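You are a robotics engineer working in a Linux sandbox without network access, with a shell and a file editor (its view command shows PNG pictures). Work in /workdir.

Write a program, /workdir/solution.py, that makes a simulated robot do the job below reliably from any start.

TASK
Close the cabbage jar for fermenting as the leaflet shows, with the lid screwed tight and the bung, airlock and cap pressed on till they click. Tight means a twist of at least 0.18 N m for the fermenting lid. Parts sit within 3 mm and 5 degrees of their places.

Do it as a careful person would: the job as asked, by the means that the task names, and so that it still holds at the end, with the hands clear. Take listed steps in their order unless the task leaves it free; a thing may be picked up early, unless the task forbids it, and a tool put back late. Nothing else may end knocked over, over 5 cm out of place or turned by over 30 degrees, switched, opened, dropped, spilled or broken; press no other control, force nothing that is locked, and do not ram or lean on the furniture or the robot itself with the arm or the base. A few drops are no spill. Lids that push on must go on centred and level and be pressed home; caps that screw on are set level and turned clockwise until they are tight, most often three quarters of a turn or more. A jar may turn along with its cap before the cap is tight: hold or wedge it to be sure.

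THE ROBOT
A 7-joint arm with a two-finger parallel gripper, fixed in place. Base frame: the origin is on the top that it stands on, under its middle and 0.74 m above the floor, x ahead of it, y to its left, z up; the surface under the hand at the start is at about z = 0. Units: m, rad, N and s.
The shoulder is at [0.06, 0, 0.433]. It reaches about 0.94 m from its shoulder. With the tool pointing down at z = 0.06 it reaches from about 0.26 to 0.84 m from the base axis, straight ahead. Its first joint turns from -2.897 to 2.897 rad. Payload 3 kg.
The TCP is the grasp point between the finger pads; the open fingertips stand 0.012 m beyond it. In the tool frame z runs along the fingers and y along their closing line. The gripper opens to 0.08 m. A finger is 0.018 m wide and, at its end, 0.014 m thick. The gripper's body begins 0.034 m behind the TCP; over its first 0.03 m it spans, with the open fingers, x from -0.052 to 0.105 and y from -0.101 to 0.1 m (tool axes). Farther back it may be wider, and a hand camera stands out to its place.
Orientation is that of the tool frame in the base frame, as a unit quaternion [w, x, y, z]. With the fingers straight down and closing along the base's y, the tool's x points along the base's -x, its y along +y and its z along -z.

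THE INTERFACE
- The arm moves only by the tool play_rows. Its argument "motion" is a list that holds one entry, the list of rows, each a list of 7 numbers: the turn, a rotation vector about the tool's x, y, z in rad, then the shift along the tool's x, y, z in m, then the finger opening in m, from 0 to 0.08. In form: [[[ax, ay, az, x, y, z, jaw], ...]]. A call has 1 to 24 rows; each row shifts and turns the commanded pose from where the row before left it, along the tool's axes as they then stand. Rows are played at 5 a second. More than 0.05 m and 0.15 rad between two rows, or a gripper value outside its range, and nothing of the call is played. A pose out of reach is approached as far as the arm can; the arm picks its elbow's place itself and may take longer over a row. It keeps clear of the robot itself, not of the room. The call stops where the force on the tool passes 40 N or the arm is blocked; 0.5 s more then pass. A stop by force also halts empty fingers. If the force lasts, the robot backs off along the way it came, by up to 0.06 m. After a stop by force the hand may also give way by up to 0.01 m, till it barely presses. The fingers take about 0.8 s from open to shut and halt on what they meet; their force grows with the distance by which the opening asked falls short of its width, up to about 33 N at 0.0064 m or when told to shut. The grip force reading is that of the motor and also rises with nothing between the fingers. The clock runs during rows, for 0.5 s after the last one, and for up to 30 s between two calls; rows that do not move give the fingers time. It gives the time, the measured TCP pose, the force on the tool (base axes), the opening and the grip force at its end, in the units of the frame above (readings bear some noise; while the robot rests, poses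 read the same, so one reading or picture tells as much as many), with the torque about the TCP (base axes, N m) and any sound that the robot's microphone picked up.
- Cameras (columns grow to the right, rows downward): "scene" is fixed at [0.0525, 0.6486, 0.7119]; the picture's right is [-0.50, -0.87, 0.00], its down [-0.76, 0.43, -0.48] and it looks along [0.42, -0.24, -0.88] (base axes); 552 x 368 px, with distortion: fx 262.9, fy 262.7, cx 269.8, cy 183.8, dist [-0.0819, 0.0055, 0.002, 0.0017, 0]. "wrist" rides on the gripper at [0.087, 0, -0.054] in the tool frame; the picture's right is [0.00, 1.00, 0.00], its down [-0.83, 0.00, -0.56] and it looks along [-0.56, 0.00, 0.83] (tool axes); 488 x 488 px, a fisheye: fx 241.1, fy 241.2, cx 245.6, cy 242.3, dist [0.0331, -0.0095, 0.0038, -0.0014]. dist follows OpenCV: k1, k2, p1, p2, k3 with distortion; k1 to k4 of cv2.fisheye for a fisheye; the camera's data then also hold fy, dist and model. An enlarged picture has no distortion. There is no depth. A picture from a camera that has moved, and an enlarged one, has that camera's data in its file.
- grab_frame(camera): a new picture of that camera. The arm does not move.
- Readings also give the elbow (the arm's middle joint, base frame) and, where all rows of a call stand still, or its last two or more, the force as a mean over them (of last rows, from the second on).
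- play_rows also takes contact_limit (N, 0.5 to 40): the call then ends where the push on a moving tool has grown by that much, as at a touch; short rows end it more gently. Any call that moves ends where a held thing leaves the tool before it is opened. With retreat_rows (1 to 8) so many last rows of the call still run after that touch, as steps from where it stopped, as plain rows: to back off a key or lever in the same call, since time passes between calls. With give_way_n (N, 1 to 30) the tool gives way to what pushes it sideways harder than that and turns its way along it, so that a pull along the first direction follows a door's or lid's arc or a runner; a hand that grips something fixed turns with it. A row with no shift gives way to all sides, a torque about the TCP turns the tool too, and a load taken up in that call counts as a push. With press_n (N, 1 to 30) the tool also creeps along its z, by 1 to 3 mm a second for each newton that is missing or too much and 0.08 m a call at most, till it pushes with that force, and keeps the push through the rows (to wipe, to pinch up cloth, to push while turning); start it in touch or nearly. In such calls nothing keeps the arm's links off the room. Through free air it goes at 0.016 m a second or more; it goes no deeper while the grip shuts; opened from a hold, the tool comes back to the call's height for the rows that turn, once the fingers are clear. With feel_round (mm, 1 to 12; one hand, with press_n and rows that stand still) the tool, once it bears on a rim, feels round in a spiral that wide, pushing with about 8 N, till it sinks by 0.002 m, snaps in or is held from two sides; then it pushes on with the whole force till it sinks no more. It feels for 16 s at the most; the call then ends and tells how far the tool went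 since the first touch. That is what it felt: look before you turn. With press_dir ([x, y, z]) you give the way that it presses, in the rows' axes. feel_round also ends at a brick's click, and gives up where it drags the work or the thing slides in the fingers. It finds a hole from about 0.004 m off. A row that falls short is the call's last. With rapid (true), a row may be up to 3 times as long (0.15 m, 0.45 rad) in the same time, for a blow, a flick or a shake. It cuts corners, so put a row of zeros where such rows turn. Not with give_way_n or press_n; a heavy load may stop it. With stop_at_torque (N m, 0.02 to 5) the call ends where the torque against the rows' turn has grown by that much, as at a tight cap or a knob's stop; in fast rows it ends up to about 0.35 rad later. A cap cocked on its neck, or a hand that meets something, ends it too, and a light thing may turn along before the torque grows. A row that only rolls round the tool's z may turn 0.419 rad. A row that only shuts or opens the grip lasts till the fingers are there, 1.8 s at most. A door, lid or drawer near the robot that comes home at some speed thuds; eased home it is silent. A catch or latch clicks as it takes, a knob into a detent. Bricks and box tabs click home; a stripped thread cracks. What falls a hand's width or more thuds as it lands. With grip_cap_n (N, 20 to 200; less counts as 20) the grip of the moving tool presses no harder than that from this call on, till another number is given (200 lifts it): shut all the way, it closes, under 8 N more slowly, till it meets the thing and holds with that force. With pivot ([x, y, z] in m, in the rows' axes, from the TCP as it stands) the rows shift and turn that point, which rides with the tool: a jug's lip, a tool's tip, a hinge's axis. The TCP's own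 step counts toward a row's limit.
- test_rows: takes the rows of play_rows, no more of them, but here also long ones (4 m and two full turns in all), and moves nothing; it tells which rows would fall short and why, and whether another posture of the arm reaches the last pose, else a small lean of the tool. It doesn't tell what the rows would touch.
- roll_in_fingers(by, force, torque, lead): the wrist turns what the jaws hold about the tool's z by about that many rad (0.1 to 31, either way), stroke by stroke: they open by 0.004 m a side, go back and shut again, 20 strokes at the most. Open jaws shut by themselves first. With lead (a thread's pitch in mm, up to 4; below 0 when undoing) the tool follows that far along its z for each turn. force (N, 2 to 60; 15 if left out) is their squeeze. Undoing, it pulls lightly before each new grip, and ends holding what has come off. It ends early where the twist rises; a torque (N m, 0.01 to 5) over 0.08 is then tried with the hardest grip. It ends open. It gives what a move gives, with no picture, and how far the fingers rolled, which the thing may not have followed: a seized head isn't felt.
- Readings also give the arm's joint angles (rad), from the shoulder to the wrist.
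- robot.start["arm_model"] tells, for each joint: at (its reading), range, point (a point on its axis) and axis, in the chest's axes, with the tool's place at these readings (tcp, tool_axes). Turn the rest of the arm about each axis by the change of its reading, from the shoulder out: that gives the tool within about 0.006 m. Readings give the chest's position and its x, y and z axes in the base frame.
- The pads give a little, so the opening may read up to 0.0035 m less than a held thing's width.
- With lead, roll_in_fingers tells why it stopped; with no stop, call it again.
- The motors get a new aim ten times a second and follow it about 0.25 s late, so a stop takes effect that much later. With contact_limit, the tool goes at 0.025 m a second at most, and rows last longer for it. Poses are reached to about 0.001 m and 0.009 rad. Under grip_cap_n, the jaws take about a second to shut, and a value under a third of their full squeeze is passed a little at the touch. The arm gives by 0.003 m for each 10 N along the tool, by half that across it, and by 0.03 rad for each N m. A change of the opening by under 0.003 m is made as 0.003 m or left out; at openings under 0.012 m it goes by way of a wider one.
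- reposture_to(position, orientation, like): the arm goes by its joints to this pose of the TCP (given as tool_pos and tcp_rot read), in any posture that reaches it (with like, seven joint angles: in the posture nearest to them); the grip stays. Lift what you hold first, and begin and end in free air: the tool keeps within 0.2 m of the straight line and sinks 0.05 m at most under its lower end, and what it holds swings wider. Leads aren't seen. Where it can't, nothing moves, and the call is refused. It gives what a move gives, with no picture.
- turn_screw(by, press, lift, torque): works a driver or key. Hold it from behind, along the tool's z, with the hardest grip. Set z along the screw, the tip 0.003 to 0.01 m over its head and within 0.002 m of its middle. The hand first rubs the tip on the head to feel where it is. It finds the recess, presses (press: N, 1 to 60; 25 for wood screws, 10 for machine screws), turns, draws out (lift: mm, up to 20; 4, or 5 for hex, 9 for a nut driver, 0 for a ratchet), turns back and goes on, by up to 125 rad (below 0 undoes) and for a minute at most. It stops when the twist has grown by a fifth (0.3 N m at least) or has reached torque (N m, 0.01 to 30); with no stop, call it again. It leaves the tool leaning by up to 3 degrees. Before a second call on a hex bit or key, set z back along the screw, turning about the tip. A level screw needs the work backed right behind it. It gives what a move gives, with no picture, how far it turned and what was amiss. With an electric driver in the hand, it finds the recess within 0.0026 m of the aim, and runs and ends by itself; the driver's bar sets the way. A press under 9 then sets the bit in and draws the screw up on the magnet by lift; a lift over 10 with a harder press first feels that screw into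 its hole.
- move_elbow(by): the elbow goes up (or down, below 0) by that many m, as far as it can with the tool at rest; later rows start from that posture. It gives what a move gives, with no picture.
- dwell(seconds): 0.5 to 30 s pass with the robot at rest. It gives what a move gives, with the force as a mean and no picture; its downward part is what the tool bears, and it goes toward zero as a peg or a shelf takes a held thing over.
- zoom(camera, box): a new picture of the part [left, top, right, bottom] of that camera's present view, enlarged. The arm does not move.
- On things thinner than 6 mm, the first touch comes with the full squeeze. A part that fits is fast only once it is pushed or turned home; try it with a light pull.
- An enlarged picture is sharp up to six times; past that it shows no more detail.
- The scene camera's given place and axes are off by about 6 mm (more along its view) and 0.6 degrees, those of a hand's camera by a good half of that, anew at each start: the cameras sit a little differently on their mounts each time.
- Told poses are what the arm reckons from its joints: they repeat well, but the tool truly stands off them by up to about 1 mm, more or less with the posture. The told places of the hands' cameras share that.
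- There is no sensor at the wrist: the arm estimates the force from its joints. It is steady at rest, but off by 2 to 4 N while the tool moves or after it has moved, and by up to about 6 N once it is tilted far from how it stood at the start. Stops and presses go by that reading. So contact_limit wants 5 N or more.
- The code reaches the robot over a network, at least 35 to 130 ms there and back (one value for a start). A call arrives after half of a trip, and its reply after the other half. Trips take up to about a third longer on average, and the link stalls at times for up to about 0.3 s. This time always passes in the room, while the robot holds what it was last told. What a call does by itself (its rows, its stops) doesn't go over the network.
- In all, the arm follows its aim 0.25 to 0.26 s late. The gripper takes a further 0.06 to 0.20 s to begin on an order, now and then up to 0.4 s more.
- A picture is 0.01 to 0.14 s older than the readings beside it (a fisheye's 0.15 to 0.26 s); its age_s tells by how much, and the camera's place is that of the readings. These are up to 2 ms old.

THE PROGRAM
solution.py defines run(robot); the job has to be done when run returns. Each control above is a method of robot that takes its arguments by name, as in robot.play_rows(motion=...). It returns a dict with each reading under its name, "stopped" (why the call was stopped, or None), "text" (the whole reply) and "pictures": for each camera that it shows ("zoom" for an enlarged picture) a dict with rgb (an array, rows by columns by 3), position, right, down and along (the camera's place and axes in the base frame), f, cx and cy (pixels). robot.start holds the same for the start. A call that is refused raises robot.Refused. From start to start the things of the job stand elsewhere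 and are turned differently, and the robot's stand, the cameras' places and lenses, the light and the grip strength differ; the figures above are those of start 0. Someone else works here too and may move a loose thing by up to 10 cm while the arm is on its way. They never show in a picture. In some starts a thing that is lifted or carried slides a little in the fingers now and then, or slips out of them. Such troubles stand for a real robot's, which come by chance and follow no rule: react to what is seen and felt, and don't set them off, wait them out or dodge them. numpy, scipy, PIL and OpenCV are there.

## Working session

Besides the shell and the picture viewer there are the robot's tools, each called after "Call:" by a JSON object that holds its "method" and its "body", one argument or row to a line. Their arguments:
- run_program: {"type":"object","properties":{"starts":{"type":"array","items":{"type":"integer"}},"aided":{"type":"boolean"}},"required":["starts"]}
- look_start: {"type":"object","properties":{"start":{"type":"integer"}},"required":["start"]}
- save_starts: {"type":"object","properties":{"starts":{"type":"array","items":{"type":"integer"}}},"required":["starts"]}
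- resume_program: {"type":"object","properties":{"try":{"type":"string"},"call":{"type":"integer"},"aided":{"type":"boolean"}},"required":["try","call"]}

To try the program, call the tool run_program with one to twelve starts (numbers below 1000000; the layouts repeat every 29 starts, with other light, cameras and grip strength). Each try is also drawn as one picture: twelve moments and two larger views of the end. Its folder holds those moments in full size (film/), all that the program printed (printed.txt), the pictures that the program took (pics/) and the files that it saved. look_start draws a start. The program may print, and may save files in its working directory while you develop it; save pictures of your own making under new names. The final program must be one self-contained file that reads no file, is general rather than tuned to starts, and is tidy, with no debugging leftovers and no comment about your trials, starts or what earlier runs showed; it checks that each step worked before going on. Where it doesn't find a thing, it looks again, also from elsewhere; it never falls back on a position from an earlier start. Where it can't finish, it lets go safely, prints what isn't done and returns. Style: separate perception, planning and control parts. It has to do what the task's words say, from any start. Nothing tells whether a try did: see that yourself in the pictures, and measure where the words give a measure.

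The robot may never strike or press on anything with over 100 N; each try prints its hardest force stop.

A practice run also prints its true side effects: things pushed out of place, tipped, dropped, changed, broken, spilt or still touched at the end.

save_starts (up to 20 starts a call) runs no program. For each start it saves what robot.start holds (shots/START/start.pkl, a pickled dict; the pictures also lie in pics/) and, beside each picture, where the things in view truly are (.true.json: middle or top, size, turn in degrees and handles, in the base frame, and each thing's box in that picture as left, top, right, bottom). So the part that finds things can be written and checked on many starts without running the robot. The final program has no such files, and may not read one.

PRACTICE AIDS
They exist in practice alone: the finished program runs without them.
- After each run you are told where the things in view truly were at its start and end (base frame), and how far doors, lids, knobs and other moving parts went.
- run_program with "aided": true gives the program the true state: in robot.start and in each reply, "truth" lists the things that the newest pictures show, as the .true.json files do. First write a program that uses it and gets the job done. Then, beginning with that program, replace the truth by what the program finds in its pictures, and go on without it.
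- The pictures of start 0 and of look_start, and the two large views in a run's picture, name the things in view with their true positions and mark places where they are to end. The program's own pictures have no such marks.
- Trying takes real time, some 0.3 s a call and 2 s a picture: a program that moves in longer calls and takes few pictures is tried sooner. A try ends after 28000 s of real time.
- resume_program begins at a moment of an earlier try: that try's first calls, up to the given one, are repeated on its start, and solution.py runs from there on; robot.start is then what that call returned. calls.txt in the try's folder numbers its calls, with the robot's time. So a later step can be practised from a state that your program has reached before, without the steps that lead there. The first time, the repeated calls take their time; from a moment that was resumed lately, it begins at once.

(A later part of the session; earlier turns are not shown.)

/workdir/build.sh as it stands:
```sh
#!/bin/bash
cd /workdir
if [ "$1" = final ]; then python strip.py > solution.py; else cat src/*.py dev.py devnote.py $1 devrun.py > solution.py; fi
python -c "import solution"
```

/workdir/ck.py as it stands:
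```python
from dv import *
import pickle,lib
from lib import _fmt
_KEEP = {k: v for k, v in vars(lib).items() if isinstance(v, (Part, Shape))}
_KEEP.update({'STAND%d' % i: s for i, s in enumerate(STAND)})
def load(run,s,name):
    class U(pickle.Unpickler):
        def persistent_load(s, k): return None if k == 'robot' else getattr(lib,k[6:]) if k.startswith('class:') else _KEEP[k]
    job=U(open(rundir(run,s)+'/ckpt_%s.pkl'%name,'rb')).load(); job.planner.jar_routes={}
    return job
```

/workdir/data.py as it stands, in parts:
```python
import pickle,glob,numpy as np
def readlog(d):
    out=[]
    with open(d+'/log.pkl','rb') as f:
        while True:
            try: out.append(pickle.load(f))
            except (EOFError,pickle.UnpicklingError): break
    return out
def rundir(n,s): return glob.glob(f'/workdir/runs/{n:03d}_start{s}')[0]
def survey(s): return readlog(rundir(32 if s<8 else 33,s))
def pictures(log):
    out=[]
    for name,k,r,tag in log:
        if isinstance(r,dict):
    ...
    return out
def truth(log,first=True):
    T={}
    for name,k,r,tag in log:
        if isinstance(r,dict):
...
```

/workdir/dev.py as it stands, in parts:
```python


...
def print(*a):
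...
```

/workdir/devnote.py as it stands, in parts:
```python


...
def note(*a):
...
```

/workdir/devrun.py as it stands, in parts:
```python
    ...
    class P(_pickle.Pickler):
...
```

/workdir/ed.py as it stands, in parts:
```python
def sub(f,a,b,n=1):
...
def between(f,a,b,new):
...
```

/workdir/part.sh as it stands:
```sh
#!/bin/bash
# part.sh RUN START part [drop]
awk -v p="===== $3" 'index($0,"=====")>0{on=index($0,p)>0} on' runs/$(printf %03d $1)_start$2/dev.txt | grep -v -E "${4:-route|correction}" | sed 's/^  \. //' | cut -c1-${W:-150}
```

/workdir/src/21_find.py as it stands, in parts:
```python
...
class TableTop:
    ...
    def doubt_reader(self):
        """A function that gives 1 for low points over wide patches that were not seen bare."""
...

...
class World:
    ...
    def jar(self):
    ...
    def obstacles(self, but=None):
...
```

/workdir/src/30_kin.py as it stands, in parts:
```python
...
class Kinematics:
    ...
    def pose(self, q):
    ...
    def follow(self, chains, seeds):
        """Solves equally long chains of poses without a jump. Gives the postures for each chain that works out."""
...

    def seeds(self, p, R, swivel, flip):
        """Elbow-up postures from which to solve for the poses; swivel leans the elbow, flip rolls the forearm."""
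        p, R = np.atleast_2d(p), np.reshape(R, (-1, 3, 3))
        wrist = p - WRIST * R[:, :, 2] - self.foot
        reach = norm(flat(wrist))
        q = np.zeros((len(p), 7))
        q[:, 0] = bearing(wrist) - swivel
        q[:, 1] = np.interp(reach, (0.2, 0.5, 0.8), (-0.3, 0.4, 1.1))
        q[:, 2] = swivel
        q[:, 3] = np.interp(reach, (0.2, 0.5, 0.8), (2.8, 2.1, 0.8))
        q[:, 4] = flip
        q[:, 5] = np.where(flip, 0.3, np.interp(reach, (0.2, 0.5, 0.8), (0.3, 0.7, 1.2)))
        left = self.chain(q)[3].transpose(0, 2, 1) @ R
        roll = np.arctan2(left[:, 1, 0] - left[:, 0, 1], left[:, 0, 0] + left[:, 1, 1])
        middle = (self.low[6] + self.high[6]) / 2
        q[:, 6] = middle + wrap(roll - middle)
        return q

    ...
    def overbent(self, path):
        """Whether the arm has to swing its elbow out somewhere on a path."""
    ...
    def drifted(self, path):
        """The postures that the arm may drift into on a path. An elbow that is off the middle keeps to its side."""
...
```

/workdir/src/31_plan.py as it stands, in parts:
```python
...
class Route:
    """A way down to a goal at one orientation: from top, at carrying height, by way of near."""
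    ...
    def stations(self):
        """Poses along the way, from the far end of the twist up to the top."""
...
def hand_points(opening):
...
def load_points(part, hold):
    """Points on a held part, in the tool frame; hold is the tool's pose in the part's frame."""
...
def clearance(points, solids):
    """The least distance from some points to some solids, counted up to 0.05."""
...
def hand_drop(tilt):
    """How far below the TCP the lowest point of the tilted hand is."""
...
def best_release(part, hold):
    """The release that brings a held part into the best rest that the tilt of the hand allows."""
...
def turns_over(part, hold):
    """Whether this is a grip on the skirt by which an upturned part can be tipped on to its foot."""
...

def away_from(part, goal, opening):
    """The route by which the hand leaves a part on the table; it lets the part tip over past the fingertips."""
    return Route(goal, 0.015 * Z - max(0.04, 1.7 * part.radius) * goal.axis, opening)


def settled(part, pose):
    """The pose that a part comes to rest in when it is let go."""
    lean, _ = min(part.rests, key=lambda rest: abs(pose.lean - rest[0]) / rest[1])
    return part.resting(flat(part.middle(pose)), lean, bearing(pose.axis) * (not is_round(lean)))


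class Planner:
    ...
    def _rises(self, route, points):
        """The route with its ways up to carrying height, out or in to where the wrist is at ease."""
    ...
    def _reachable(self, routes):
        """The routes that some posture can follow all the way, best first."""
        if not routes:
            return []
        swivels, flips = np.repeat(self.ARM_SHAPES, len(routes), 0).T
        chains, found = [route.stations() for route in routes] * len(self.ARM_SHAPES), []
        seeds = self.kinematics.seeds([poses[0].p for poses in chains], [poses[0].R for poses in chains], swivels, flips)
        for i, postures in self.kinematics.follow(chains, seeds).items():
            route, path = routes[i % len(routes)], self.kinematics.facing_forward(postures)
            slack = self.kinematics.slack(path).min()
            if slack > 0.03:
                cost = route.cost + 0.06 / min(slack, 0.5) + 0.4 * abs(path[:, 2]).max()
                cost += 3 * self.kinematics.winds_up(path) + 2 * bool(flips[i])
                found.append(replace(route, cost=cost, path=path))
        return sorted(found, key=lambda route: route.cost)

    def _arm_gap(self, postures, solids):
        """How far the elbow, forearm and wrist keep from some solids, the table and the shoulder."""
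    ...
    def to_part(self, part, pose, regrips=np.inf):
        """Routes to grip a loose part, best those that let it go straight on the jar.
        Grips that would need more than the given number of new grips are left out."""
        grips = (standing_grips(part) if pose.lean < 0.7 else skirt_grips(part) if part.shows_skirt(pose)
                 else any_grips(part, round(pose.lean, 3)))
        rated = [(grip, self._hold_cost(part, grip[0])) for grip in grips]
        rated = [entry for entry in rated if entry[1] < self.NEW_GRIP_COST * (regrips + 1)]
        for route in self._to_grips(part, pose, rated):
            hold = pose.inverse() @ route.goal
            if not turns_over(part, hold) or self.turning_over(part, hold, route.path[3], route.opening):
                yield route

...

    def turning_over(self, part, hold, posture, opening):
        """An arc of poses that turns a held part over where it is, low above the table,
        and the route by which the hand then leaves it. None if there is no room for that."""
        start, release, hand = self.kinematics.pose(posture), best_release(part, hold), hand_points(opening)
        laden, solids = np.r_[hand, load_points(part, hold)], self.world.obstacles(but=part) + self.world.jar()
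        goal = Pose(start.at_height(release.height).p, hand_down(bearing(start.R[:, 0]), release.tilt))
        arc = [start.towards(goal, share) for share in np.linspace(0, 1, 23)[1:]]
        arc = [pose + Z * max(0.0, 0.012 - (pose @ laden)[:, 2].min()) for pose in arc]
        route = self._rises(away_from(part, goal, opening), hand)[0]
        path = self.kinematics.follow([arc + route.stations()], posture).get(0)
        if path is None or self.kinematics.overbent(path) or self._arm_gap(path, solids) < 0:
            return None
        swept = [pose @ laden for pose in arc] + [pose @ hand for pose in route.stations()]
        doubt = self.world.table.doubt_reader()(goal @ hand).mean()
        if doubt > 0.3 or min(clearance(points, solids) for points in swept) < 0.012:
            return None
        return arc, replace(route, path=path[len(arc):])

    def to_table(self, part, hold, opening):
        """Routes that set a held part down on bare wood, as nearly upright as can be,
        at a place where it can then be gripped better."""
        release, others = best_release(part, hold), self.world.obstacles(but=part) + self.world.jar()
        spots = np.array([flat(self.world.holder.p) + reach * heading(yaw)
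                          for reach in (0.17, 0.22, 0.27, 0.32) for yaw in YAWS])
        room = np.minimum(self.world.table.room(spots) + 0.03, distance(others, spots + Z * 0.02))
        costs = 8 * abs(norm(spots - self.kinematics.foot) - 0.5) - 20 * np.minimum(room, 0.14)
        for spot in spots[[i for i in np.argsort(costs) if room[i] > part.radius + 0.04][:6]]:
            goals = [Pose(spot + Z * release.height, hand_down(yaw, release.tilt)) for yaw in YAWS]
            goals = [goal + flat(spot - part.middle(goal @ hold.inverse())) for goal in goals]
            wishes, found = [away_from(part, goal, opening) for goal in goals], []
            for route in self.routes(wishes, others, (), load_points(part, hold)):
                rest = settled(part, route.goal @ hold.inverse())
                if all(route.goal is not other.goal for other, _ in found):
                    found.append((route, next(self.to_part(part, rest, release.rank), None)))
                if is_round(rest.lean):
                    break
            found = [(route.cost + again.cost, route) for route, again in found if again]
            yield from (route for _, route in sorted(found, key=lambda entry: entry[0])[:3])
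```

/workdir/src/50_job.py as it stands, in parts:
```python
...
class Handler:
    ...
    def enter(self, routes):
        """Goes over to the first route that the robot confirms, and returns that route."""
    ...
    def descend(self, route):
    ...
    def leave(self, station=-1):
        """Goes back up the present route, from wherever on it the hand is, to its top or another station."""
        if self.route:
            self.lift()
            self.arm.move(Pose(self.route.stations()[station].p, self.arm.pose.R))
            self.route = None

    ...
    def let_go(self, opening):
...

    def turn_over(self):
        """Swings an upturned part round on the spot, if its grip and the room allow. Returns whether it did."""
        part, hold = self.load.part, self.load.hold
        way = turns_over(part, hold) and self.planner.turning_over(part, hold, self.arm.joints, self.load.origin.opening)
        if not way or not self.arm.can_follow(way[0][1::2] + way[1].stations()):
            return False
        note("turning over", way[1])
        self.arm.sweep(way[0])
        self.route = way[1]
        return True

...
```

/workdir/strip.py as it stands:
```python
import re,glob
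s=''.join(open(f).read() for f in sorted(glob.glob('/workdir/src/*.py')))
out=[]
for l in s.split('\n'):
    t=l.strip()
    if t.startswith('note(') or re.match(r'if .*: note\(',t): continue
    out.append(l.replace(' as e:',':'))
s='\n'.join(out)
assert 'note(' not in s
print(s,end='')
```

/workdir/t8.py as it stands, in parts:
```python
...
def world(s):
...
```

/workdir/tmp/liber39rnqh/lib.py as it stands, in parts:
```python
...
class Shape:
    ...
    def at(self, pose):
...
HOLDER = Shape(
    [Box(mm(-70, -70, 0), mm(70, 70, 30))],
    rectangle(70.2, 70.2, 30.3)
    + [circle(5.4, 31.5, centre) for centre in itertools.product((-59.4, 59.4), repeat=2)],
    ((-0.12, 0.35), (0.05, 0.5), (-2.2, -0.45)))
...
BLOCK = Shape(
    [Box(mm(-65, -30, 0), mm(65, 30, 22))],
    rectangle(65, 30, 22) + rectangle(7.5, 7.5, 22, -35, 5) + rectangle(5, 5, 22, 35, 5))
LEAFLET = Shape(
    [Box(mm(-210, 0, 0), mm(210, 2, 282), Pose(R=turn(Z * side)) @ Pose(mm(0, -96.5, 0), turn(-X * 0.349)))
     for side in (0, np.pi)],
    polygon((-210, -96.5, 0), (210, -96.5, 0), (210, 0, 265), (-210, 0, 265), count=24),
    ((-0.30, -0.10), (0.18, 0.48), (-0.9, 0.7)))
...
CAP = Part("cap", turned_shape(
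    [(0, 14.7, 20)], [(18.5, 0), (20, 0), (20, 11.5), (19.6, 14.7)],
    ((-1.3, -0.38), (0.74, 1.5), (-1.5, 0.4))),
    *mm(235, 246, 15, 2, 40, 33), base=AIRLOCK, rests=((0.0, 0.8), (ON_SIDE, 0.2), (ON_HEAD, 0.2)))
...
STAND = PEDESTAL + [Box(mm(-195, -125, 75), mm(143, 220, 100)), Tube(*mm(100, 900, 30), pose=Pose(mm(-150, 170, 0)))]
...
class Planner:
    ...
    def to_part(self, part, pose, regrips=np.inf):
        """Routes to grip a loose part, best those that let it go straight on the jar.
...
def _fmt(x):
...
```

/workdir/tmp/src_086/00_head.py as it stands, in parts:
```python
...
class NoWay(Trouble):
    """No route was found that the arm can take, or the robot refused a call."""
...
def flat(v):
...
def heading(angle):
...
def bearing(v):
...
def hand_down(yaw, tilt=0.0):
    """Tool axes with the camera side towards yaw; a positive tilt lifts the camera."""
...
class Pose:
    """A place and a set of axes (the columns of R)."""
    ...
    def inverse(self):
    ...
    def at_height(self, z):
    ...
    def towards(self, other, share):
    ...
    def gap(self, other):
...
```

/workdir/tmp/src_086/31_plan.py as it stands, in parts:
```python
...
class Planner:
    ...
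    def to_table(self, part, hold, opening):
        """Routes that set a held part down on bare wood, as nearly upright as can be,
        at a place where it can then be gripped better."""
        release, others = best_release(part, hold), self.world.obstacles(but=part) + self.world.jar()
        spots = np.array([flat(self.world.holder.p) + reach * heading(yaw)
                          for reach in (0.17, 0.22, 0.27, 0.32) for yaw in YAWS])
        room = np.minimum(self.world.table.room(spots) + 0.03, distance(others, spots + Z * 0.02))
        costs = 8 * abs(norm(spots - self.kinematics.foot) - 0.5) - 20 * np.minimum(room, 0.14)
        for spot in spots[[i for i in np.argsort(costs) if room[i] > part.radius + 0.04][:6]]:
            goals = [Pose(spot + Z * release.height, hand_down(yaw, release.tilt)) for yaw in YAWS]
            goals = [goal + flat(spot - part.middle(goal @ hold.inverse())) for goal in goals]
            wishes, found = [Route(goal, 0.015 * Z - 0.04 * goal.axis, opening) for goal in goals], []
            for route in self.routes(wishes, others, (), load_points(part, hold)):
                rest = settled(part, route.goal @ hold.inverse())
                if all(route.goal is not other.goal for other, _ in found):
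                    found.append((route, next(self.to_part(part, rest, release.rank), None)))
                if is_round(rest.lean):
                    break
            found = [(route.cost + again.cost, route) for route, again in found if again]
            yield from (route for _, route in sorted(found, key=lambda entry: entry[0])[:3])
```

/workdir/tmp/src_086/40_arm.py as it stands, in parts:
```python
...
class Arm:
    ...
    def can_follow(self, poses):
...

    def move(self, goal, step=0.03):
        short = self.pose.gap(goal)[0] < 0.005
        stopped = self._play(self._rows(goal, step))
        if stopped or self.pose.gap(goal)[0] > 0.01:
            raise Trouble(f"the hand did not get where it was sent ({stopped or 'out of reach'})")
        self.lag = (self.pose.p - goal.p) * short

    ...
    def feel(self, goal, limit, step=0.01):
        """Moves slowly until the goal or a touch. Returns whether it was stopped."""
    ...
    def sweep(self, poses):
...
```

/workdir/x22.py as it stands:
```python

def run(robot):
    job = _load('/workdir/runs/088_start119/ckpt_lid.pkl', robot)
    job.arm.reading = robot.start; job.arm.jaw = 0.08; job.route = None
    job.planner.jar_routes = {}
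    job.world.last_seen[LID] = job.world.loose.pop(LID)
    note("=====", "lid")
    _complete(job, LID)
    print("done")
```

```bash
cd /workdir && python - <<'E'
from ed import *
between('plan','def away_from(','def settled(','')
sub('plan','''            wishes, found = [away_from(part, goal, opening) for goal in goals], []''','''            wishes, found = [Route(goal, 0.015 * Z - 0.04 * goal.axis, opening) for goal in goals], []''')
between('plan','    def turning_over(','    def to_table(','''    def turning_over(self, part, hold, posture):
        """How a held part is turned over where it is, low above the table; None if there is no room for that.

        Gives the poses of the swing, those of a retreat on which the sinking fingertips let the part
        slide off them, and the route by which the hand then leaves.
        """
        start, release, hand = self.kinematics.pose(posture), best_release(part, hold), hand_points(0.04)
        laden, solids = np.r_[hand, load_points(part, hold)], self.world.obstacles(but=part) + self.world.jar()
        yaw, backs = bearing(start.R[:, 0]), np.linspace(0.015, 0.12, 8)
        goal = Pose(start.at_height(release.height).p, hand_down(yaw, release.tilt))
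        swing = [start.towards(goal, share) for share in np.linspace(0, 1, 23)[1:]]
        swing = [pose + Z * max(0.0, 0.012 - (pose @ laden)[:, 2].min()) for pose in swing]
        retreat = [Pose(flat(goal.p) - back * heading(yaw) + Z * (hand_drop(tilt) + 0.005), hand_down(yaw, tilt))
                   for back, tilt in zip(backs, np.interp(backs, (0, 0.075), (release.tilt, 0.8)))]
        route = self._rises(Route(retreat[-1], 0.04 * Z, 0.04), hand)[0]
        path = self.kinematics.follow([swing + retreat + route.stations()], posture).get(0)
        if path is None or self.kinematics.overbent(path) or self._arm_gap(path, solids) < 0:
            return None
        swept = [pose @ laden for pose in swing] + [pose @ hand for pose in retreat + route.stations()]
        doubt = self.world.table.doubt_reader()(goal @ hand).mean()
        if doubt > 0.3 or min(clearance(points, solids) for points in swept) < 0.012:
            return None
        return swing, retreat, replace(route, path=path[len(swing + retreat):])

''')
sub('plan','self.turning_over(part, hold, route.path[3], route.opening)','self.turning_over(part, hold, route.path[3])')
between('job','    def turn_over(self):','# =====','''    def set_down(self, goal, opening):
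        """Feels its way down the last stretch to the table, and lets the part go there."""
        part = self.load.part
        if not self.arm.feel(goal + 0.004 * Z, 6):
            self.arm.feel(goal + 0.0005 * -Z, 6, step=0.001)
        self.world.loose[part] = self.world.last_seen[part] = settled(part, goal @ self.load.hold.inverse())
        self.let_go(opening)

    def turn_over(self):
        """Swings an upturned part round on the spot, so that it tips on to its foot."""
        part, hold = self.load.part, self.load.hold
        swing, retreat, route = self.planner.turning_over(part, hold, self.arm.joints) or (None,) * 3
        if not route or not self.arm.can_follow((swing + retreat + route.stations())[1::2]):
            raise NoWay(f"there is no room to turn the {part.name} over")
        note("turning over", route)
        self.arm.sweep(swing)
        self.set_down(swing[-1].at_height(best_release(part, hold).height), route.opening)
        self.route = route
        self.arm.sweep(retreat)

    def put_down(self):
        """Sets the held part down where it is easy to take again, or else where it came from."""
        load = self.load
        try:
            if turns_over(load.part, load.hold):
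                self.turn_over()
            else:
                self.descend(self.enter(self.planner.to_table(load.part, load.hold, load.origin.opening)))
        except NoWay:
            self.planner.mishaps.append(load.origin.goal)
            self.descend(self.enter([load.origin]))
        if self.load:
            self.set_down(self.route.goal, self.route.opening)
        self.leave()


''')
sub('arm','''    def move(self, goal, step=0.03):''','''    def move(self, goal, step=0.03, within=0.01):''')
sub('arm','self.pose.gap(goal)[0] > 0.01:','self.pose.gap(goal)[0] > within:')
sub('job','self.arm.move(Pose(self.route.stations()[station].p, self.arm.pose.R))','self.arm.move(Pose(self.route.stations()[station].p, self.arm.pose.R), within=0.1)')
sub('plan','''        seeds = self.kinematics.seeds([poses[0].p for poses in chains], [poses[0].R for poses in chains], swivels, flips)
''','''        seeds = self.kinematics.seeds([poses[0] for poses in chains], swivels, flips)
''')
sub('kin','def seeds(self, p, R, swivel, flip):','def seeds(self, poses, swivel, flip):')
sub('kin','p, R = np.atleast_2d(p), np.reshape(R, (-1, 3, 3))','p, R = np.array([pose.p for pose in poses]), np.array([pose.R for pose in poses])')
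E
grep -n "seeds(" src/*.py; awk 'length>120 && !/note\(/' src/*.py; ./build.sh x22.py && python t81.py | cut -c1-150
```

```text
src/30_kin.py:82:    def seeds(self, poses, swivel, flip):
src/31_plan.py:219:        seeds = self.kinematics.seeds([poses[0] for poses in chains], swivels, flips)
(558.6 249.9 46.4 | -10.2 -10.3 -55.4)
   [cost 5.52 goal [546. 293.  39.] yaw 12 tilt -30 tw 0.0 REGRIP q [ 0.5  0.6  0.   1.4  0.   1.7 -2.9]] 0.0379 1 False 1
   [cost 5.52 goal [546. 293.  39.] yaw -169 tilt 36 tw 0.0 REGRIP q [0.5 0.7 0.  1.3 0.  1.8 0.3]] 0.038 1 False 1
     down [cost 0.48 goal [411. 402.  40.] yaw -60 tilt -17 tw 0.0 direct q [ 0.9 -0.  -0.1  2.3  0.4  0.8 -1.6]] 3.141592627780225 2
(440.0 315.0 42.0 | 0.0 0.0 -57.3)
   [cost 5.42 goal [408. 347.  40.] yaw -135 tilt 0 tw 0.0 REGRIP q [ 0.8 -0.  -0.   2.4 -0.   0.8 -0. ]] 0.05 1 False 3
   [cost 5.42 goal [401. 338.  40.] yaw -120 tilt 0 tw 0.0 REGRIP q [ 0.8 -0.1 -0.   2.4 -0.   0.8 -0.3]] 0.05 1 False 3
     down [cost 0.42 goal [328. 367.  40.] yaw -75 tilt 0 tw 0.0 direct q [ 0.9 -0.2 -0.   2.5 -0.   0.9 -0.9]] 3.141592653589793 4
(500.0 350.0 42.0 | 0.0 0.0 -57.3)
   [cost 4.79 goal [512. 394.  40.] yaw -15 tilt -37 tw 0.0 REGRIP q [ 0.7  0.6 -0.2  1.4  0.5  1.7 -2.5]] 0.05 0 True 1
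   [cost 4.80 goal [512. 394.  40.] yaw -15 tilt -37 tw 0.0 REGRIP q [ 0.3  0.6  0.3  1.4  0.3  1.6 -2.4]] 0.05 0 True 1
(440.0 250.0 42.0 | 0.0 0.0 -57.3)
   [cost 5.55 goal [463. 289.  40.] yaw 150 tilt 0 tw 0.0 REGRIP q [ 0.6 -0.  -0.   2.4 -0.   0.8  1.1]] 0.0341 1 False 1
   [cost 5.63 goal [452. 294.  40.] yaw 165 tilt 0 tw 0.0 REGRIP q [ 0.6 -0.1 -0.   2.4 -0.   0.8  0.9]] 0.0284 1 False 1
     down [cost 0.42 goal [328. 367.  40.] yaw -75 tilt 0 tw 0.0 direct q [ 0.9 -0.2 -0.   2.5 -0.   0.9 -0.9]] 3.1415926325163688 2
(680.0 300.0 42.0 | 0.0 0.0 -57.3)
   [cost 5.07 goal [648. 268.  40.] yaw -45 tilt -37 tw 0.0 REGRIP q [ 0.3  0.6 -0.2  1.4  0.6  1.6 -2.3]] 0.0235 0 True 2
   [cost 5.14 goal [648. 268.  40.] yaw -45 tilt -37 tw 0.0 REGRIP q [-0.   0.6  0.3  1.4  0.4  1.5 -2.2]] 0.0235 0 True 2
(700.0 450.0 42.0 | 0.0 0.0 -57.3)
   [cost 5.42 goal [677. 411.  40.] yaw 150 tilt 0 tw 0.0 REGRIP q [ 0.6  0.7 -0.   1.3 -0.   1.2  1.1]] 0.05 1 False 4
   [cost 5.42 goal [668. 418.  40.] yaw 135 tilt 0 tw 0.0 REGRIP q [ 0.6  0.7 -0.   1.3 -0.   1.2  1.4]] 0.05 1 False 4
     down [cost 0.42 goal [395. 340.  40.] yaw -150 tilt 0 tw 0.0 direct q [ 0.8 -0.1 -0.   2.4 -0.   0.9  0.3]] 3.1415926325163688 5
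(250.0 250.0 42.0 | 0.0 0.0 -57.3)
   [cost 5.42 goal [282. 218.  40.] yaw -135 tilt 23 tw 0.0 REGRIP q [ 0.8 -0.3 -0.   2.6 -0.   1.3 -0. ]] 0.05 1 False 5
   [cost 5.45 goal [282. 218.  40.] yaw 45 tilt -17 tw 0.0 REGRIP q [ 0.8 -0.4 -0.   2.7 -0.   1.2 -3.1]] 0.05 1 False 5
     down [cost 0.42 goal [404. 347.  40.] yaw -135 tilt 23 tw 0.0 direct q [0.8 0.2 0.  2.  0.  1.4 0. ]] 3.141592653589793 5
(350.0 100.0 42.0 | 0.0 0.0 -57.3)
   [cost 5.58 goal [327. 139.  40.] yaw -150 tilt 23 tw 0.0 REGRIP q [ 0.5 -0.3 -0.   2.6 -0.   1.3 -0. ]] 0.0327 1 False 1
   [cost 5.59 goal [338. 144.  40.] yaw -165 tilt 0 tw 0.0 REGRIP q [ 0.5 -0.5  0.   2.8  0.   0.8  0.2]] 0.0473 1 False 1
     down [cost 0.47 goal [404. 411.  40.] yaw 135 tilt 23 tw 0.0 direct q [ 0.9  0.1 -0.1  2.2  0.5  1.   1.2]] 3.141592653589793 2
```

Call:
{"method": "resume_program", "body": {
  "try": "088_start119",
  "call": 189
}}

```text
start 119: the program ran to its end; ended at 488 s after 108 calls; force stops 0; side effects: none; picture: runs/094_start119/film.png
truly, at the start (base frame, m): follower disc middle [0.516, 0.321, 0.025], turned -12.0 degrees; stoneware weight middle [0.636, 0.538, 0.02], turned -75.0 degrees; rim seal middle [0.747, 0.467, 0.006], turned 130.0 degrees; airlock bell middle [0.179, 0.021, 0.016], turned 24.0 degrees; fermenting lid middle [0.68, 0.297, 0.021], turned -121.0 degrees; rubber bung middle [0.423, 0.209, 0.011], turned 56.0 degrees; airlock middle [0.409, -0.021, 0.017], turned -139.0 degrees; airlock cap middle [0.308, -0.189, 0.008], turned -15.0 degrees; cabbage jar middle [0.506, 0.145, 0.079], turned -135.0 degrees; leaflet middle [0.738, -0.029, 0.133], turned -128.0 degrees; drying block middle [0.262, -0.078, 0.011], turned -135.0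 degrees
truly, at the end (base frame, m): follower disc middle [0.507, 0.144, 0.119], turned 12.0 degrees; stoneware weight middle [0.508, 0.145, 0.119], turned 72.0 degrees; airlock bell middle [0.179, 0.021, 0.016], turned 24.0 degrees; fermenting lid middle [0.506, 0.145, 0.151], turned -15.0 degrees; rubber bung middle [0.423, 0.209, 0.011], turned 56.0 degrees; airlock middle [0.409, -0.021, 0.017], turned -139.0 degrees; airlock cap middle [0.308, -0.189, 0.008], turned -15.0 degrees; cabbage jar middle [0.506, 0.145, 0.079], turned -137.0 degrees; leaflet middle [0.738, -0.029, 0.133], turned -128.0 degrees
done
```

```bash
cd /workdir && cut -c1-180 runs/094_start119/dev.txt | grep -v "twist\|settled\|in hand" | head -60; cat runs/094_start119/printed.txt | head
```

```text
  . 0 ===== lid
  . 0 route [cost 0.42 goal [439. 180. 400.] yaw -155 tilt 13 tw 0.0 direct q [ 0.4 -0.2 -0.   2.4 -0.   1.2  0. ]] (-1, -1)
  . 3 located lid <e0.57 c0.63 s0.70> (561.7 247.8 0.0 | 0.0 0.0 57.3) 1
  . 3 route [cost 1.81 goal [562. 248.  41.] yaw 45 tilt 0 tw 0.0 direct q [ 0.5  0.1 -0.   2.1 -0.   0.9 -3.5]] (-1, -1)
  . 11 close look lid <e0.15 c0.18 s0.90>
  . 11 propped lid ('<e0.31 c0.51 s0.93>', '(556.1 244.8 34.4 | 33.1 45.2 11.9)') ('<e0.93 c0.84 s0.98>', '(558.8 249.6 46.5 | -10.2 -10.2 -55.4)') ('<e0.56 c0.81 s0.94>', '(565.8 
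  . 11 correction 0.03512 2.97 0.01214
  . 11 route [cost 5.54 goal [550. 294.  38.] yaw -175 tilt 35 tw 0.0 REGRIP q [0.5 0.7 0.  1.2 0.1 1.8 0.4]] (-1, -1)
  . 20 close look lid <e0.94 c0.71 s0.93>
  . 20 correction 0.00052 4.694e-17 0.03705
  . 24 gripped lid 0.0031 44.3 [0.0001 -0.0001 -0.0004]
  . 25 route [cost 0.47 goal [404. 411.  40.] yaw 135 tilt 23 tw 0.0 direct q [ 0.9  0.1 -0.1  2.2  0.5  1.   1.2]] (-2, -3)
  . 35 route [cost 4.81 goal [326. 379.  40.] yaw -90 tilt -37 tw 0.0 REGRIP q [ 0.7 -0.4  0.2  2.7  1.1  0.5 -1.6]] (-1, -1)
  . 43 close look lid <e0.85 c0.77 s1.00> 3.1<e0.85 c0.77 s1.00> 1.6<e0.62 c0.50 s0.12>
  . 43 correction 0.00213 0 0.05
  . 47 gripped lid 0.004 43.9 [0.0005 -0.0004 -0.0002]
  . 49 turning over [cost 0.00 goal [327. 467.  20.] yaw -90 tilt 46 tw 0.0 direct q [ 1.8  0.7 -0.8  1.6  0.1  1.8 -0.6]]
  . 56 route [cost 0.84 goal [372. 330.  40.] yaw -135 tilt 0 tw 0.0 direct q [ 0.8 -0.2 -0.   2.5 -0.   0.8  0. ]] (-1, -1)
  . 60 gone lid <e0.19 c0.01 s1.00>
  . 60 located lid <e0.94 c0.63 s1.00> (379.7 371.2 0.0 | 0.0 0.0 57.3) 1
  . 60 route [cost 0.84 goal [380. 371.  41.] yaw -135 tilt 0 tw 0.0 direct q [ 0.9 -0.1 -0.   2.4 -0.   0.8  0.1]] (-1, -1)
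  . 68 close look lid <e0.88 c0.67 s1.00> 0.0<e0.88 c0.67 s1.00>
  . 68 correction 0.001619 0 0.05
  . 72 gripped lid 0.0437 43.5 [-0.0001 -0.0006 -0.0003]
  . 73 route [cost 0.84 goal [507. 145. 170.] yaw 15 tilt 0 tw 5.2 direct q [-0.4 -0.2  0.7  2.4  0.2  0.9 -3.2]] (-2, -4)
  . 85 at mouth [0.21 -0.21 23.36] 0.004023
  . 86 lowered [-0.39 -0.41 8.16] [1.3, -2.6, -0.8] False
  . 96 gripped again [-0.2 -0.3 -0.17] 0.0434 44.2 [1.5, -2.0, -0.5]
  . 100 route [cost 0.42 goal [507. 145. 343.] yaw -90 tilt 0 tw 0.0 direct q [ 0.3 -0.1 -0.   2.4 -0.   0.8 -1.3]] (-1, -1)
  . 105 route [cost 0.62 goal [507. 145. 343.] yaw 90 tilt 0 tw 0.0 direct q [ 0.3 -0.1 -0.   2.4 -0.   0.8  1.9]] (-1, -1)
  . 108 on jar lid <e0.81 c0.76 s1.00> (0.4 0.4 -0.7 | -0.2 -0.1 57.3)
done
  . 108 cpu 22.65 MB 173
done
```

```bash
cd /workdir && ./build.sh && cp -r src tmp/src_095 && df -h /workdir | tail -1
```

```text
/dev/vda        252G   14G   68G  17% /
```

Call:
{"method": "run_program", "body": {
  "starts": [121,122,123,124,125]
}}

```text
start 121: the program ran to its end; ended at 682 s after 416 calls; force stops 0; side effects: none; picture: runs/095_start121/film.png
truly, at the start (base frame, m): follower disc middle [0.343, -0.445, 0.025], turned -132.0 degrees; stoneware weight middle [0.106, -0.566, 0.02], turned -176.0 degrees; rim seal middle [0.476, -0.417, 0.006], turned -83.0 degrees; airlock bell middle [0.183, -0.282, 0.016], turned -131.0 degrees; fermenting lid middle [0.435, -0.733, 0.021], turned 150.0 degrees; rubber bung middle [-0.205, -0.16, 0.011], turned -125.0 degrees; airlock middle [0.03, -0.218, 0.017], turned -21.0 degrees; airlock cap middle [0.12, -0.271, 0.008], turned -117.0 degrees; cabbage jar middle [0.11, -0.4, 0.079], turned 135.0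 degrees; leaflet middle [-0.071, -0.684, 0.133], turned 131.0 degrees
truly, at the end (base frame, m): follower disc middle [0.109, -0.4, 0.119], turned 70.0 degrees; stoneware weight middle [0.109, -0.399, 0.119], turned 0.0 degrees; airlock bell middle [0.11, -0.402, 0.218], turned -85.0 degrees; fermenting lid middle [0.11, -0.4, 0.151], turned -72.0 degrees; rubber bung middle [0.11, -0.4, 0.174], turned 12.0 degrees; airlock middle [0.109, -0.401, 0.207], turned -97.0 degrees; airlock cap middle [0.109, -0.402, 0.243], turned -93.0 degrees; cabbage jar middle [0.11, -0.4, 0.079], turned 130.0 degrees; leaflet middle [-0.071, -0.684, 0.133], turned 131.0 degrees
The jar is closed.

start 122: the program ran to its end; ended at 668 s after 413 calls; force stops 0; side effects: none; picture: runs/095_start122/film.png
truly, at the start (base frame, m): follower disc middle [0.277, 0.093, 0.025], turned -166.0 degrees; stoneware weight middle [0.724, 0.429, 0.02], turned 8.0 degrees; rim seal middle [0.338, 0.264, 0.006], turned -27.0 degrees; airlock bell middle [0.384, -0.088, 0.016], turned 14.0 degrees; fermenting lid middle [0.686, 0.155, 0.021], turned 141.0 degrees; rubber bung middle [0.336, -0.136, 0.011], turned -130.0 degrees; airlock middle [0.431, -0.149, 0.017], turned 141.0 degrees; airlock cap middle [0.083, -0.338, 0.008], turned -56.0 degrees; leaflet middle [0.618, -0.206, 0.133], turned -135.0 degrees; cabbage jar middle [0.4, 0.039, 0.079], turned -135.0 degrees; drying block middle [0.156, -0.184, 0.011], turned -135.0 degrees
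truly, at the end (base frame, m): stoneware weight middle [0.399, 0.039, 0.119], turned 152.0 degrees; airlock bell middle [0.399, 0.039, 0.217], turned -29.0 degrees; fermenting lid middle [0.4, 0.039, 0.151], turned -171.0 degrees; rubber bung middle [0.4, 0.039, 0.173], turned -177.0 degrees; airlock middle [0.4, 0.039, 0.206], turned -8.0 degrees; airlock cap middle [0.4, 0.039, 0.243], turned 34.0 degrees; cabbage jar middle [0.4, 0.039, 0.079], turned -140.0 degrees; leaflet middle [0.618, -0.206, 0.133], turned -135.0 degrees
bung: the bung does not show between the fingers
The jar is closed.

start 123: the program ran to its end; ended at 711 s after 449 calls; force stops 0; side effects: none; picture: runs/095_start123/film.png
truly, at the start (base frame, m): follower disc middle [0.318, 0.251, 0.025], turned 65.0 degrees; stoneware weight middle [0.64, 0.179, 0.02], turned -149.0 degrees; rim seal middle [0.61, 0.587, 0.006], turned -154.0 degrees; airlock bell middle [0.414, -0.013, 0.016], turned -68.0 degrees; fermenting lid middle [0.549, 0.419, 0.021], turned -73.0 degrees; rubber bung middle [0.35, -0.046, 0.011], turned -68.0 degrees; airlock middle [0.258, 0.083, 0.017], turned -151.0 degrees; airlock cap middle [0.217, -0.18, 0.008], turned 142.0 degrees; cabbage jar middle [0.435, 0.145, 0.079], turned -135.0 degrees
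truly, at the end (base frame, m): follower disc middle [0.435, 0.145, 0.119], turned 120.0 degrees; stoneware weight middle [0.436, 0.146, 0.119], turned -64.0 degrees; airlock bell middle [0.435, 0.145, 0.218], turned -97.0 degrees; fermenting lid middle [0.435, 0.145, 0.151], turned 124.0 degrees; rubber bung middle [0.435, 0.145, 0.173], turned 27.0 degrees; airlock middle [0.435, 0.145, 0.207], turned 62.0 degrees; airlock cap middle [0.435, 0.145, 0.243], turned -157.0 degrees; cabbage jar middle [0.435, 0.145, 0.079], turned -140.0 degrees; leaflet middle [0.706, -0.032, 0.133], turned -128.0 degrees
bung: it slipped out of the fingers
bung: the bung does not sit right on the jar
The jar is closed.

start 124: the program ran to its end; ended at 625 s after 370 calls; force stops 0; side effects: none; picture: runs/095_start124/film.png
truly, at the start (base frame, m): follower disc middle [0.634, 0.487, 0.025], turned 135.0 degrees; stoneware weight middle [0.416, 0.346, 0.02], turned -142.0 degrees; rim seal middle [0.764, 0.454, 0.006], turned -159.0 degrees; airlock bell middle [0.563, 0.114, 0.016], turned -24.0 degrees; fermenting lid middle [0.671, 0.316, 0.021], turned -26.0 degrees; rubber bung middle [0.417, 0.066, 0.011], turned -96.0 degrees; airlock middle [0.329, 0.078, 0.017], turned -47.0 degrees; airlock cap middle [0.207, 0.182, 0.008], turned -115.0 degrees; cabbage jar middle [0.506, 0.216, 0.079], turned -135.0 degrees
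truly, at the end (base frame, m): follower disc middle [0.505, 0.216, 0.119], turned -124.0 degrees; stoneware weight middle [0.506, 0.216, 0.119], turned -163.0 degrees; airlock bell middle [0.506, 0.216, 0.217], turned 144.0 degrees; fermenting lid middle [0.506, 0.216, 0.151], turned 156.0 degrees; rubber bung middle [0.506, 0.216, 0.173], turned -29.0 degrees; airlock middle [0.506, 0.216, 0.206], turned 23.0 degrees; airlock cap middle [0.506, 0.216, 0.243], turned 95.0 degrees; cabbage jar middle [0.506, 0.216, 0.079], turned -140.0 degrees; leaflet middle [0.805, 0.05, 0.133], turned -141.0 degrees
The jar is closed.

start 125: the program ran to its end; ended at 652 s after 398 calls; force stops 0; side effects: none; picture: runs/095_start125/film.png
truly, at the start (base frame, m): follower disc middle [0.537, 0.37, 0.025], turned 4.0 degrees; stoneware weight middle [0.556, 0.212, 0.02], turned 117.0 degrees; rim seal middle [0.726, 0.454, 0.006], turned -74.0 degrees; airlock bell middle [0.229, 0.016, 0.016], turned 22.0 degrees; fermenting lid middle [0.39, 0.235, 0.021], turned -76.0 degrees; rubber bung middle [0.339, 0.125, 0.011], turned -20.0 degrees; airlock middle [0.277, -0.277, 0.017], turned -50.0 degrees; airlock cap middle [0.391, -0.118, 0.008], turned -115.0 degrees; cabbage jar middle [0.435, 0.074, 0.079], turned -135.0 degrees; leaflet middle [0.666, 0.001, 0.133], turned -145.0 degrees
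truly, at the end (base frame, m): follower disc middle [0.434, 0.074, 0.119], turned 39.0 degrees; stoneware weight middle [0.435, 0.074, 0.119], turned 112.0 degrees; airlock bell middle [0.436, 0.076, 0.217], turned 68.0 degrees; fermenting lid middle [0.435, 0.074, 0.151], turned -44.0 degrees; rubber bung middle [0.435, 0.074, 0.173], turned -50.0 degrees; airlock middle [0.435, 0.075, 0.206], turned 6.0 degrees; airlock cap middle [0.435, 0.075, 0.243], turned 80.0 degrees; cabbage jar middle [0.435, 0.074, 0.079], turned -140.0 degrees; leaflet middle [0.669, -0.008, 0.133], turned -144.0 degrees
cap: the hand touched something on its way to the cap
cap: the hand touched something on its way to the cap
The jar is closed.
```

```bash
cd /workdir && W=200 ./part.sh 95 125 cap "zzz" | head -50; grep -n "leaflet\|clutter" runs/095_start125/dev.txt | cut -c1-160 | head
```

```text
333 ===== cap
333 route [cost 1.81 goal [ 390. -118.   16.] yaw -120 tilt -6 tw 0.0 direct q [-0.2 -0.5 -0.2  2.8  0.   0.8 -1.4]] (-1, -1)
341 close look cap <e0.87 c0.70 s1.00> 0.0<e0.89 c0.70 s1.00> 3.1<e0.60 c0.69 s1.00>
341 correction 0.00192 0 0.019
cap: the hand touched something on its way to the cap
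346 route [cost 2.87 goal [ 391. -117.   16.] yaw -120 tilt -6 tw 0.0 direct q [-0.2 -0.5 -0.2  2.8 -0.   0.8 -1.4]] (-1, -1)
354 close look cap <e0.89 c0.69 s1.00> 0.0<e0.88 c0.69 s1.00> 3.1<e0.61 c0.68 s1.00>
354 correction 0.00014 0 0.01715
cap: the hand touched something on its way to the cap
360 route [cost 3.32 goal [ 391. -117.   15.] yaw 180 tilt 0 tw 0.0 direct q [-0.3 -0.5  0.   2.8  0.   0.8 -0.3]] (-1, -1)
368 close look cap <e0.91 c0.66 s1.00> 0.0<e0.92 c0.66 s1.00> 3.1<e0.52 c0.64 s1.00>
368 correction 0.0004744 0 0.01293
372 gripped cap 0.0389 39.4 [0.0003 -0.0001 0.0003]
373 route [cost 0.46 goal [435.  76. 250.] yaw 15 tilt 0 tw 0.0 direct q [ 0.2 -0.4  0.   2.7  0.   0.8 -3.2]] (-2, -3)
380 in hand cap <e0.85 c0.55 s0.85> shift [0.15 0.19 -0.25] turn [-0.15 0.25 0]
384 at mouth [-0.86 0.1 13.73] 0.003698
385 lowered [0.04 -0.2 2.03] [0.2, 0.6, 2.7] False
386 pressed 10 [0.48 0.01 1.83] [-0.2, -0.5, 10.0] False
387 pressed 15 [0.38 0.01 0.73] [-1.8, -1.5, 14.8] True
389 eased [-0.02 -0.29 0.83] [2.7, -1.9, 2.6]
390 route [cost 0.43 goal [435.  75. 343.] yaw -90 tilt 0 tw 0.0 direct q [ 0.2 -0.4 -0.   2.7  0.   0.8 -1.4]] (-1, -1)
395 route [cost 0.50 goal [435.  75. 343.] yaw 90 tilt 0 tw 0.0 direct q [ 0.2 -0.4  0.   2.7  0.   0.8  1.8]] (-1, -1)
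398 on jar cap <e0.92 c0.80 s1.00> (-0.3 -0.4 0.7 | -0.2 1.0 57.3)
The jar is closed.
398 cpu 82.94 MB 558
12:  . 25 clutter True <e0.61 c0.43 s1.00> (259.9 -569.1 68.0 | 7.9 38.2 41.9)
```

View /workdir/runs/095_start125/film.png

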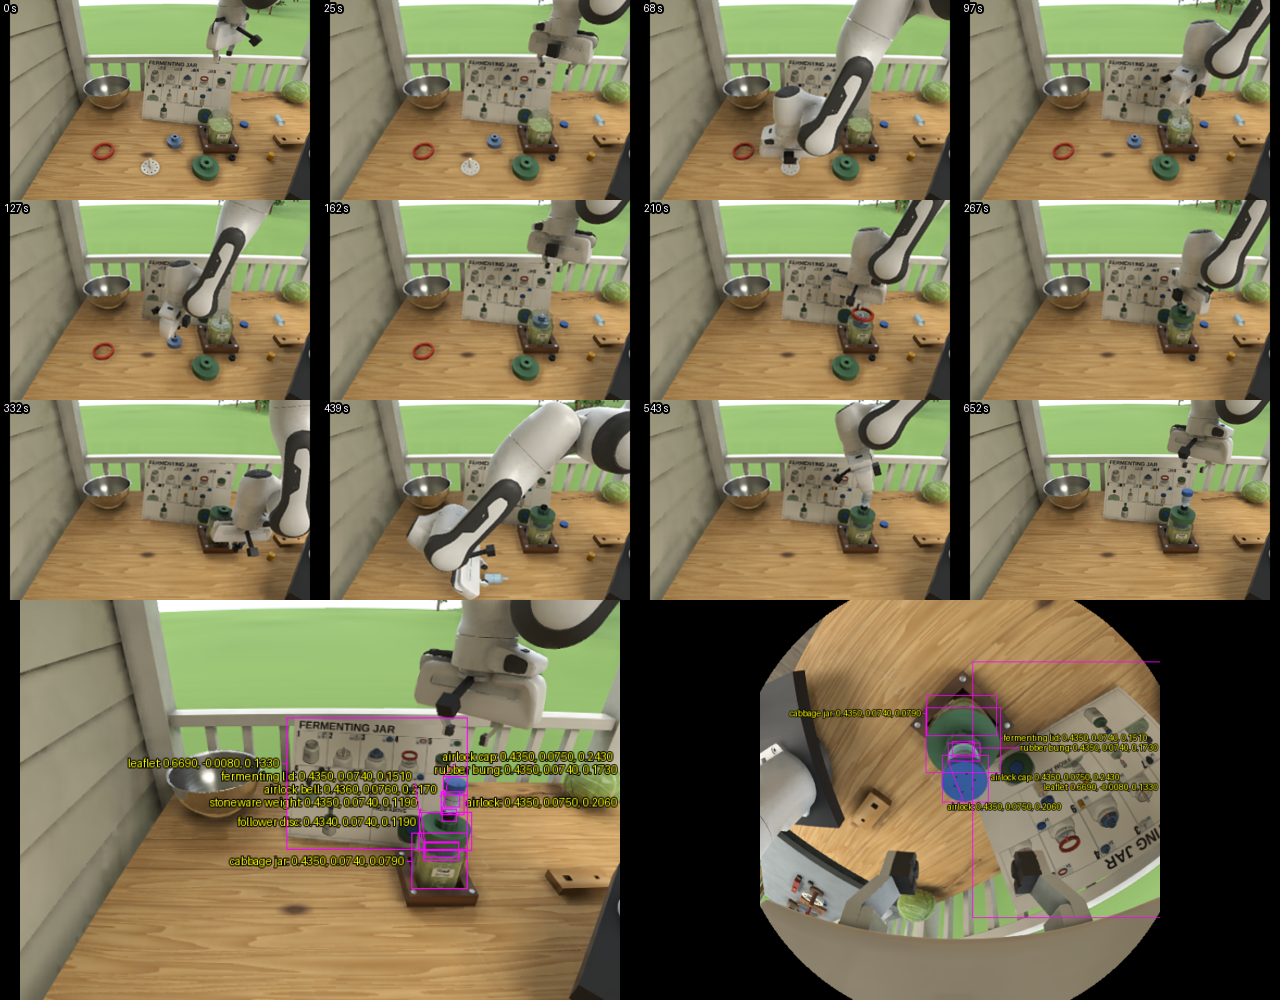

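```bash
cd /workdir && cat dev.py | head -70; cat lg.py; python lg.py 95 125 340-346 | cut -c1-230
```

```text
# ---- development logging (not part of the final program)
import pickle as _pickle, time as _time
class Logged:
    def __init__(s, robot):
        s._r = robot; s.start = robot.start; s.Refused = robot.Refused; s.log = [('start', {}, robot.start, '')]; s.T = {}; s.tag = ''; s.n = 0
        s._upd(robot.start); s._f = open('log.pkl', 'wb'); _pickle.dump(s.log[0], s._f)
    def _upd(s, r):
        for t in r.get('truth') or []: s.T[t['name']] = t
    def __getattr__(s, name):
        fn = getattr(s._r, name)
        def call(**k):
            s.n += 1
            try: r = fn(**k)
            except s.Refused as e:
                _pickle.dump((name, k, 'REFUSED ' + str(e), s.tag), s._f); s._f.flush(); raise
            s._upd(r); _pickle.dump((name, k, r, s.tag), s._f); s._f.flush()
            return r
        return call
_out = open('dev.txt', 'w')
import builtins as _b
def print(*a):
    _b.print(*a, file=_out, flush=True)
import sys,numpy as np
from data import *
log=readlog(rundir(int(sys.argv[1]),sys.argv[2]))
for spec in sys.argv[3:]:
    lo,hi=map(int,(spec+'-'+spec).split('-')[:2])
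    for i in range(lo,min(hi+1,len(log))):
        n,k,r,t=log[i]; kk={a:(np.round(b,3).tolist() if isinstance(b,list) else b) for a,b in k.items() if a not in('motion','orientation','press_dir')}
        if 'motion' in k: m=np.array(k['motion'][0]); kk['rows']=len(m); kk['sum']=np.round(m[:,:6].sum(0),4).tolist(); kk['jaw']=round(m[-1,6],4)
        if not isinstance(r,dict): print(i,n,kk,r); continue
        print(i,n,kk,'->',*[r.get(a) for a in('tool_pos','opening','wrist_force','torque','heard','stopped') if r.get(a) is not None], np.round(r['joint angles'],2) if 'joint angles' in r and '-q' in sys.argv[0:1]+[__import__('os').environ.get('Q','')] else '', r['text'][:200] if n=='test_rows' else '')
340 dwell {'seconds': 0.5} -> [0.3866, -0.1231, 0.0708] 0.0559 [0.9, -0.8, 1.4] [-0.2, 0.29, 0.02]  
341 zoom {'camera': 'wrist', 'box': [178, 176, 318, 317]} ->  
342 play_rows {'rows': 2, 'sum': [-0.0003, 0.0006, 0.0008, -0.0022, -0.001, 0.0225], 'jaw': np.float64(0.056)} -> [0.3892, -0.12, 0.0489] 0.0559 [0.5, 0.2, 1.9] [-0.37, 0.28, -0.09]  
343 play_rows {'contact_limit': 9, 'rows': 3, 'sum': [0.0008, -0.0011, 0.0025, -0.0005, -0.0003, 0.0251], 'jaw': np.float64(0.056)} -> [0.3911, -0.1168, 0.0249] 0.0559 [0.8, 0.9, 0.9] [-0.31, 0.14, -0.08] stopped in row 3: the arm
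344 play_rows {'rows': 1, 'sum': [0.0, 0.0, 0.0, 0.0, 0.0, 0.0], 'jaw': np.float64(0.056)} -> [0.3911, -0.1169, 0.025] 0.0559 [0.9, 0.9, 1.0] [-0.32, 0.15, -0.08]  
345 play_rows {'rows': 4, 'sum': [0.0, 0.0, 0.0, 0.0004, 0.0001, -0.0457], 'jaw': np.float64(0.056)} -> [0.3887, -0.1207, 0.0701] 0.0559 [1.5, 0.5, 1.1] [-0.25, 0.21, 0.06]  
346 play_rows {'rows': 10, 'sum': [0.0, 0.0, 0.0, -0.0239, 0.0004, -0.2716], 'jaw': np.float64(0.056)} -> [0.3881, -0.1219, 0.3436] 0.0559 [1.4, 0.1, 0.6] [-0.35, 0.21, -0.06]  
```

```bash
cd /workdir && cat > t82.py <<'E'
from ck import *
from lib import _fmt
import builtins
job=load(95,125,'cap'); w,P=job.world,job.planner
builtins.print(w.leaflet.p, np.degrees(bearing(w.leaflet.R[:,0])), w.wall.p, w.block.p if w.block else None)
r=next(P.to_part(CAP,w.loose[CAP])); builtins.print(_fmt(r), r.gap)
for name,sol in (('leaflet',LEAFLET.at(w.leaflet)),('holder',HOLDER.at(w.holder)),('jar',w.jar()),('stand',STAND),('block',BLOCK.at(w.block) if w.block else [])):
    builtins.print(name,[round(clearance(p@hand_points(r.opening),sol),3) for p in r.stations()], round(P._arm_gap(r.path,sol),3), round(P._arm_gap(P.kinematics.drifted(r.path),sol),3))
builtins.print(r.path.round(2))
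E
python t82.py
```

```text
[ 0.65009072 -0.00583661  0.        ] -145.2936238750101 [ 0.83042665 -0.17898092  0.        ] [ 1.89392803e-01 -1.47114008e-01  3.46944695e-18]
[cost 1.81 goal [ 390. -118.   16.] yaw -120 tilt -6 tw 0.0 direct q [-0.2 -0.5 -0.2  2.8  0.   0.8 -1.4]] 0.019002424728277876
leaflet [np.float64(0.019), np.float64(0.019), np.float64(0.019), np.float64(0.019), np.float64(0.016), np.float64(0.014), np.float64(0.022), np.float64(0.048), 0.05] 0.029 0.029
holder [0.05, 0.05, 0.05, 0.05, 0.05, 0.05, 0.05, 0.05, 0.05] 0.062 0.062
jar [0.05, 0.05, 0.05, 0.05, 0.05, 0.05, 0.05, 0.05, 0.05] 0.014 0.014
stand [0.05, 0.05, 0.05, 0.05, 0.05, 0.05, 0.05, 0.05, 0.05] 0.011 0.011
block [0.05, 0.05, 0.05, 0.05, 0.05, 0.05, 0.05, 0.05, 0.05] 0.062 0.062
[[-0.71  0.79  0.42  2.59  0.79 -0.28 -2.22]
 [-0.7   0.71  0.42  2.62  0.81 -0.23 -2.22]
 [-0.67  0.63  0.4   2.66  0.83 -0.18 -2.22]
 [-0.64  0.55  0.37  2.69  0.85 -0.12 -2.21]
 [-0.47  0.36  0.23  2.75  0.84  0.02 -2.14]
 [-0.29  0.18  0.02  2.82  0.67  0.15 -1.97]
 [-0.16 -0.06 -0.19  2.89  0.29  0.31 -1.67]
 [-0.18 -0.32 -0.23  2.88  0.05  0.56 -1.49]
 [-0.21 -0.51 -0.2   2.82  0.    0.81 -1.43]]
```

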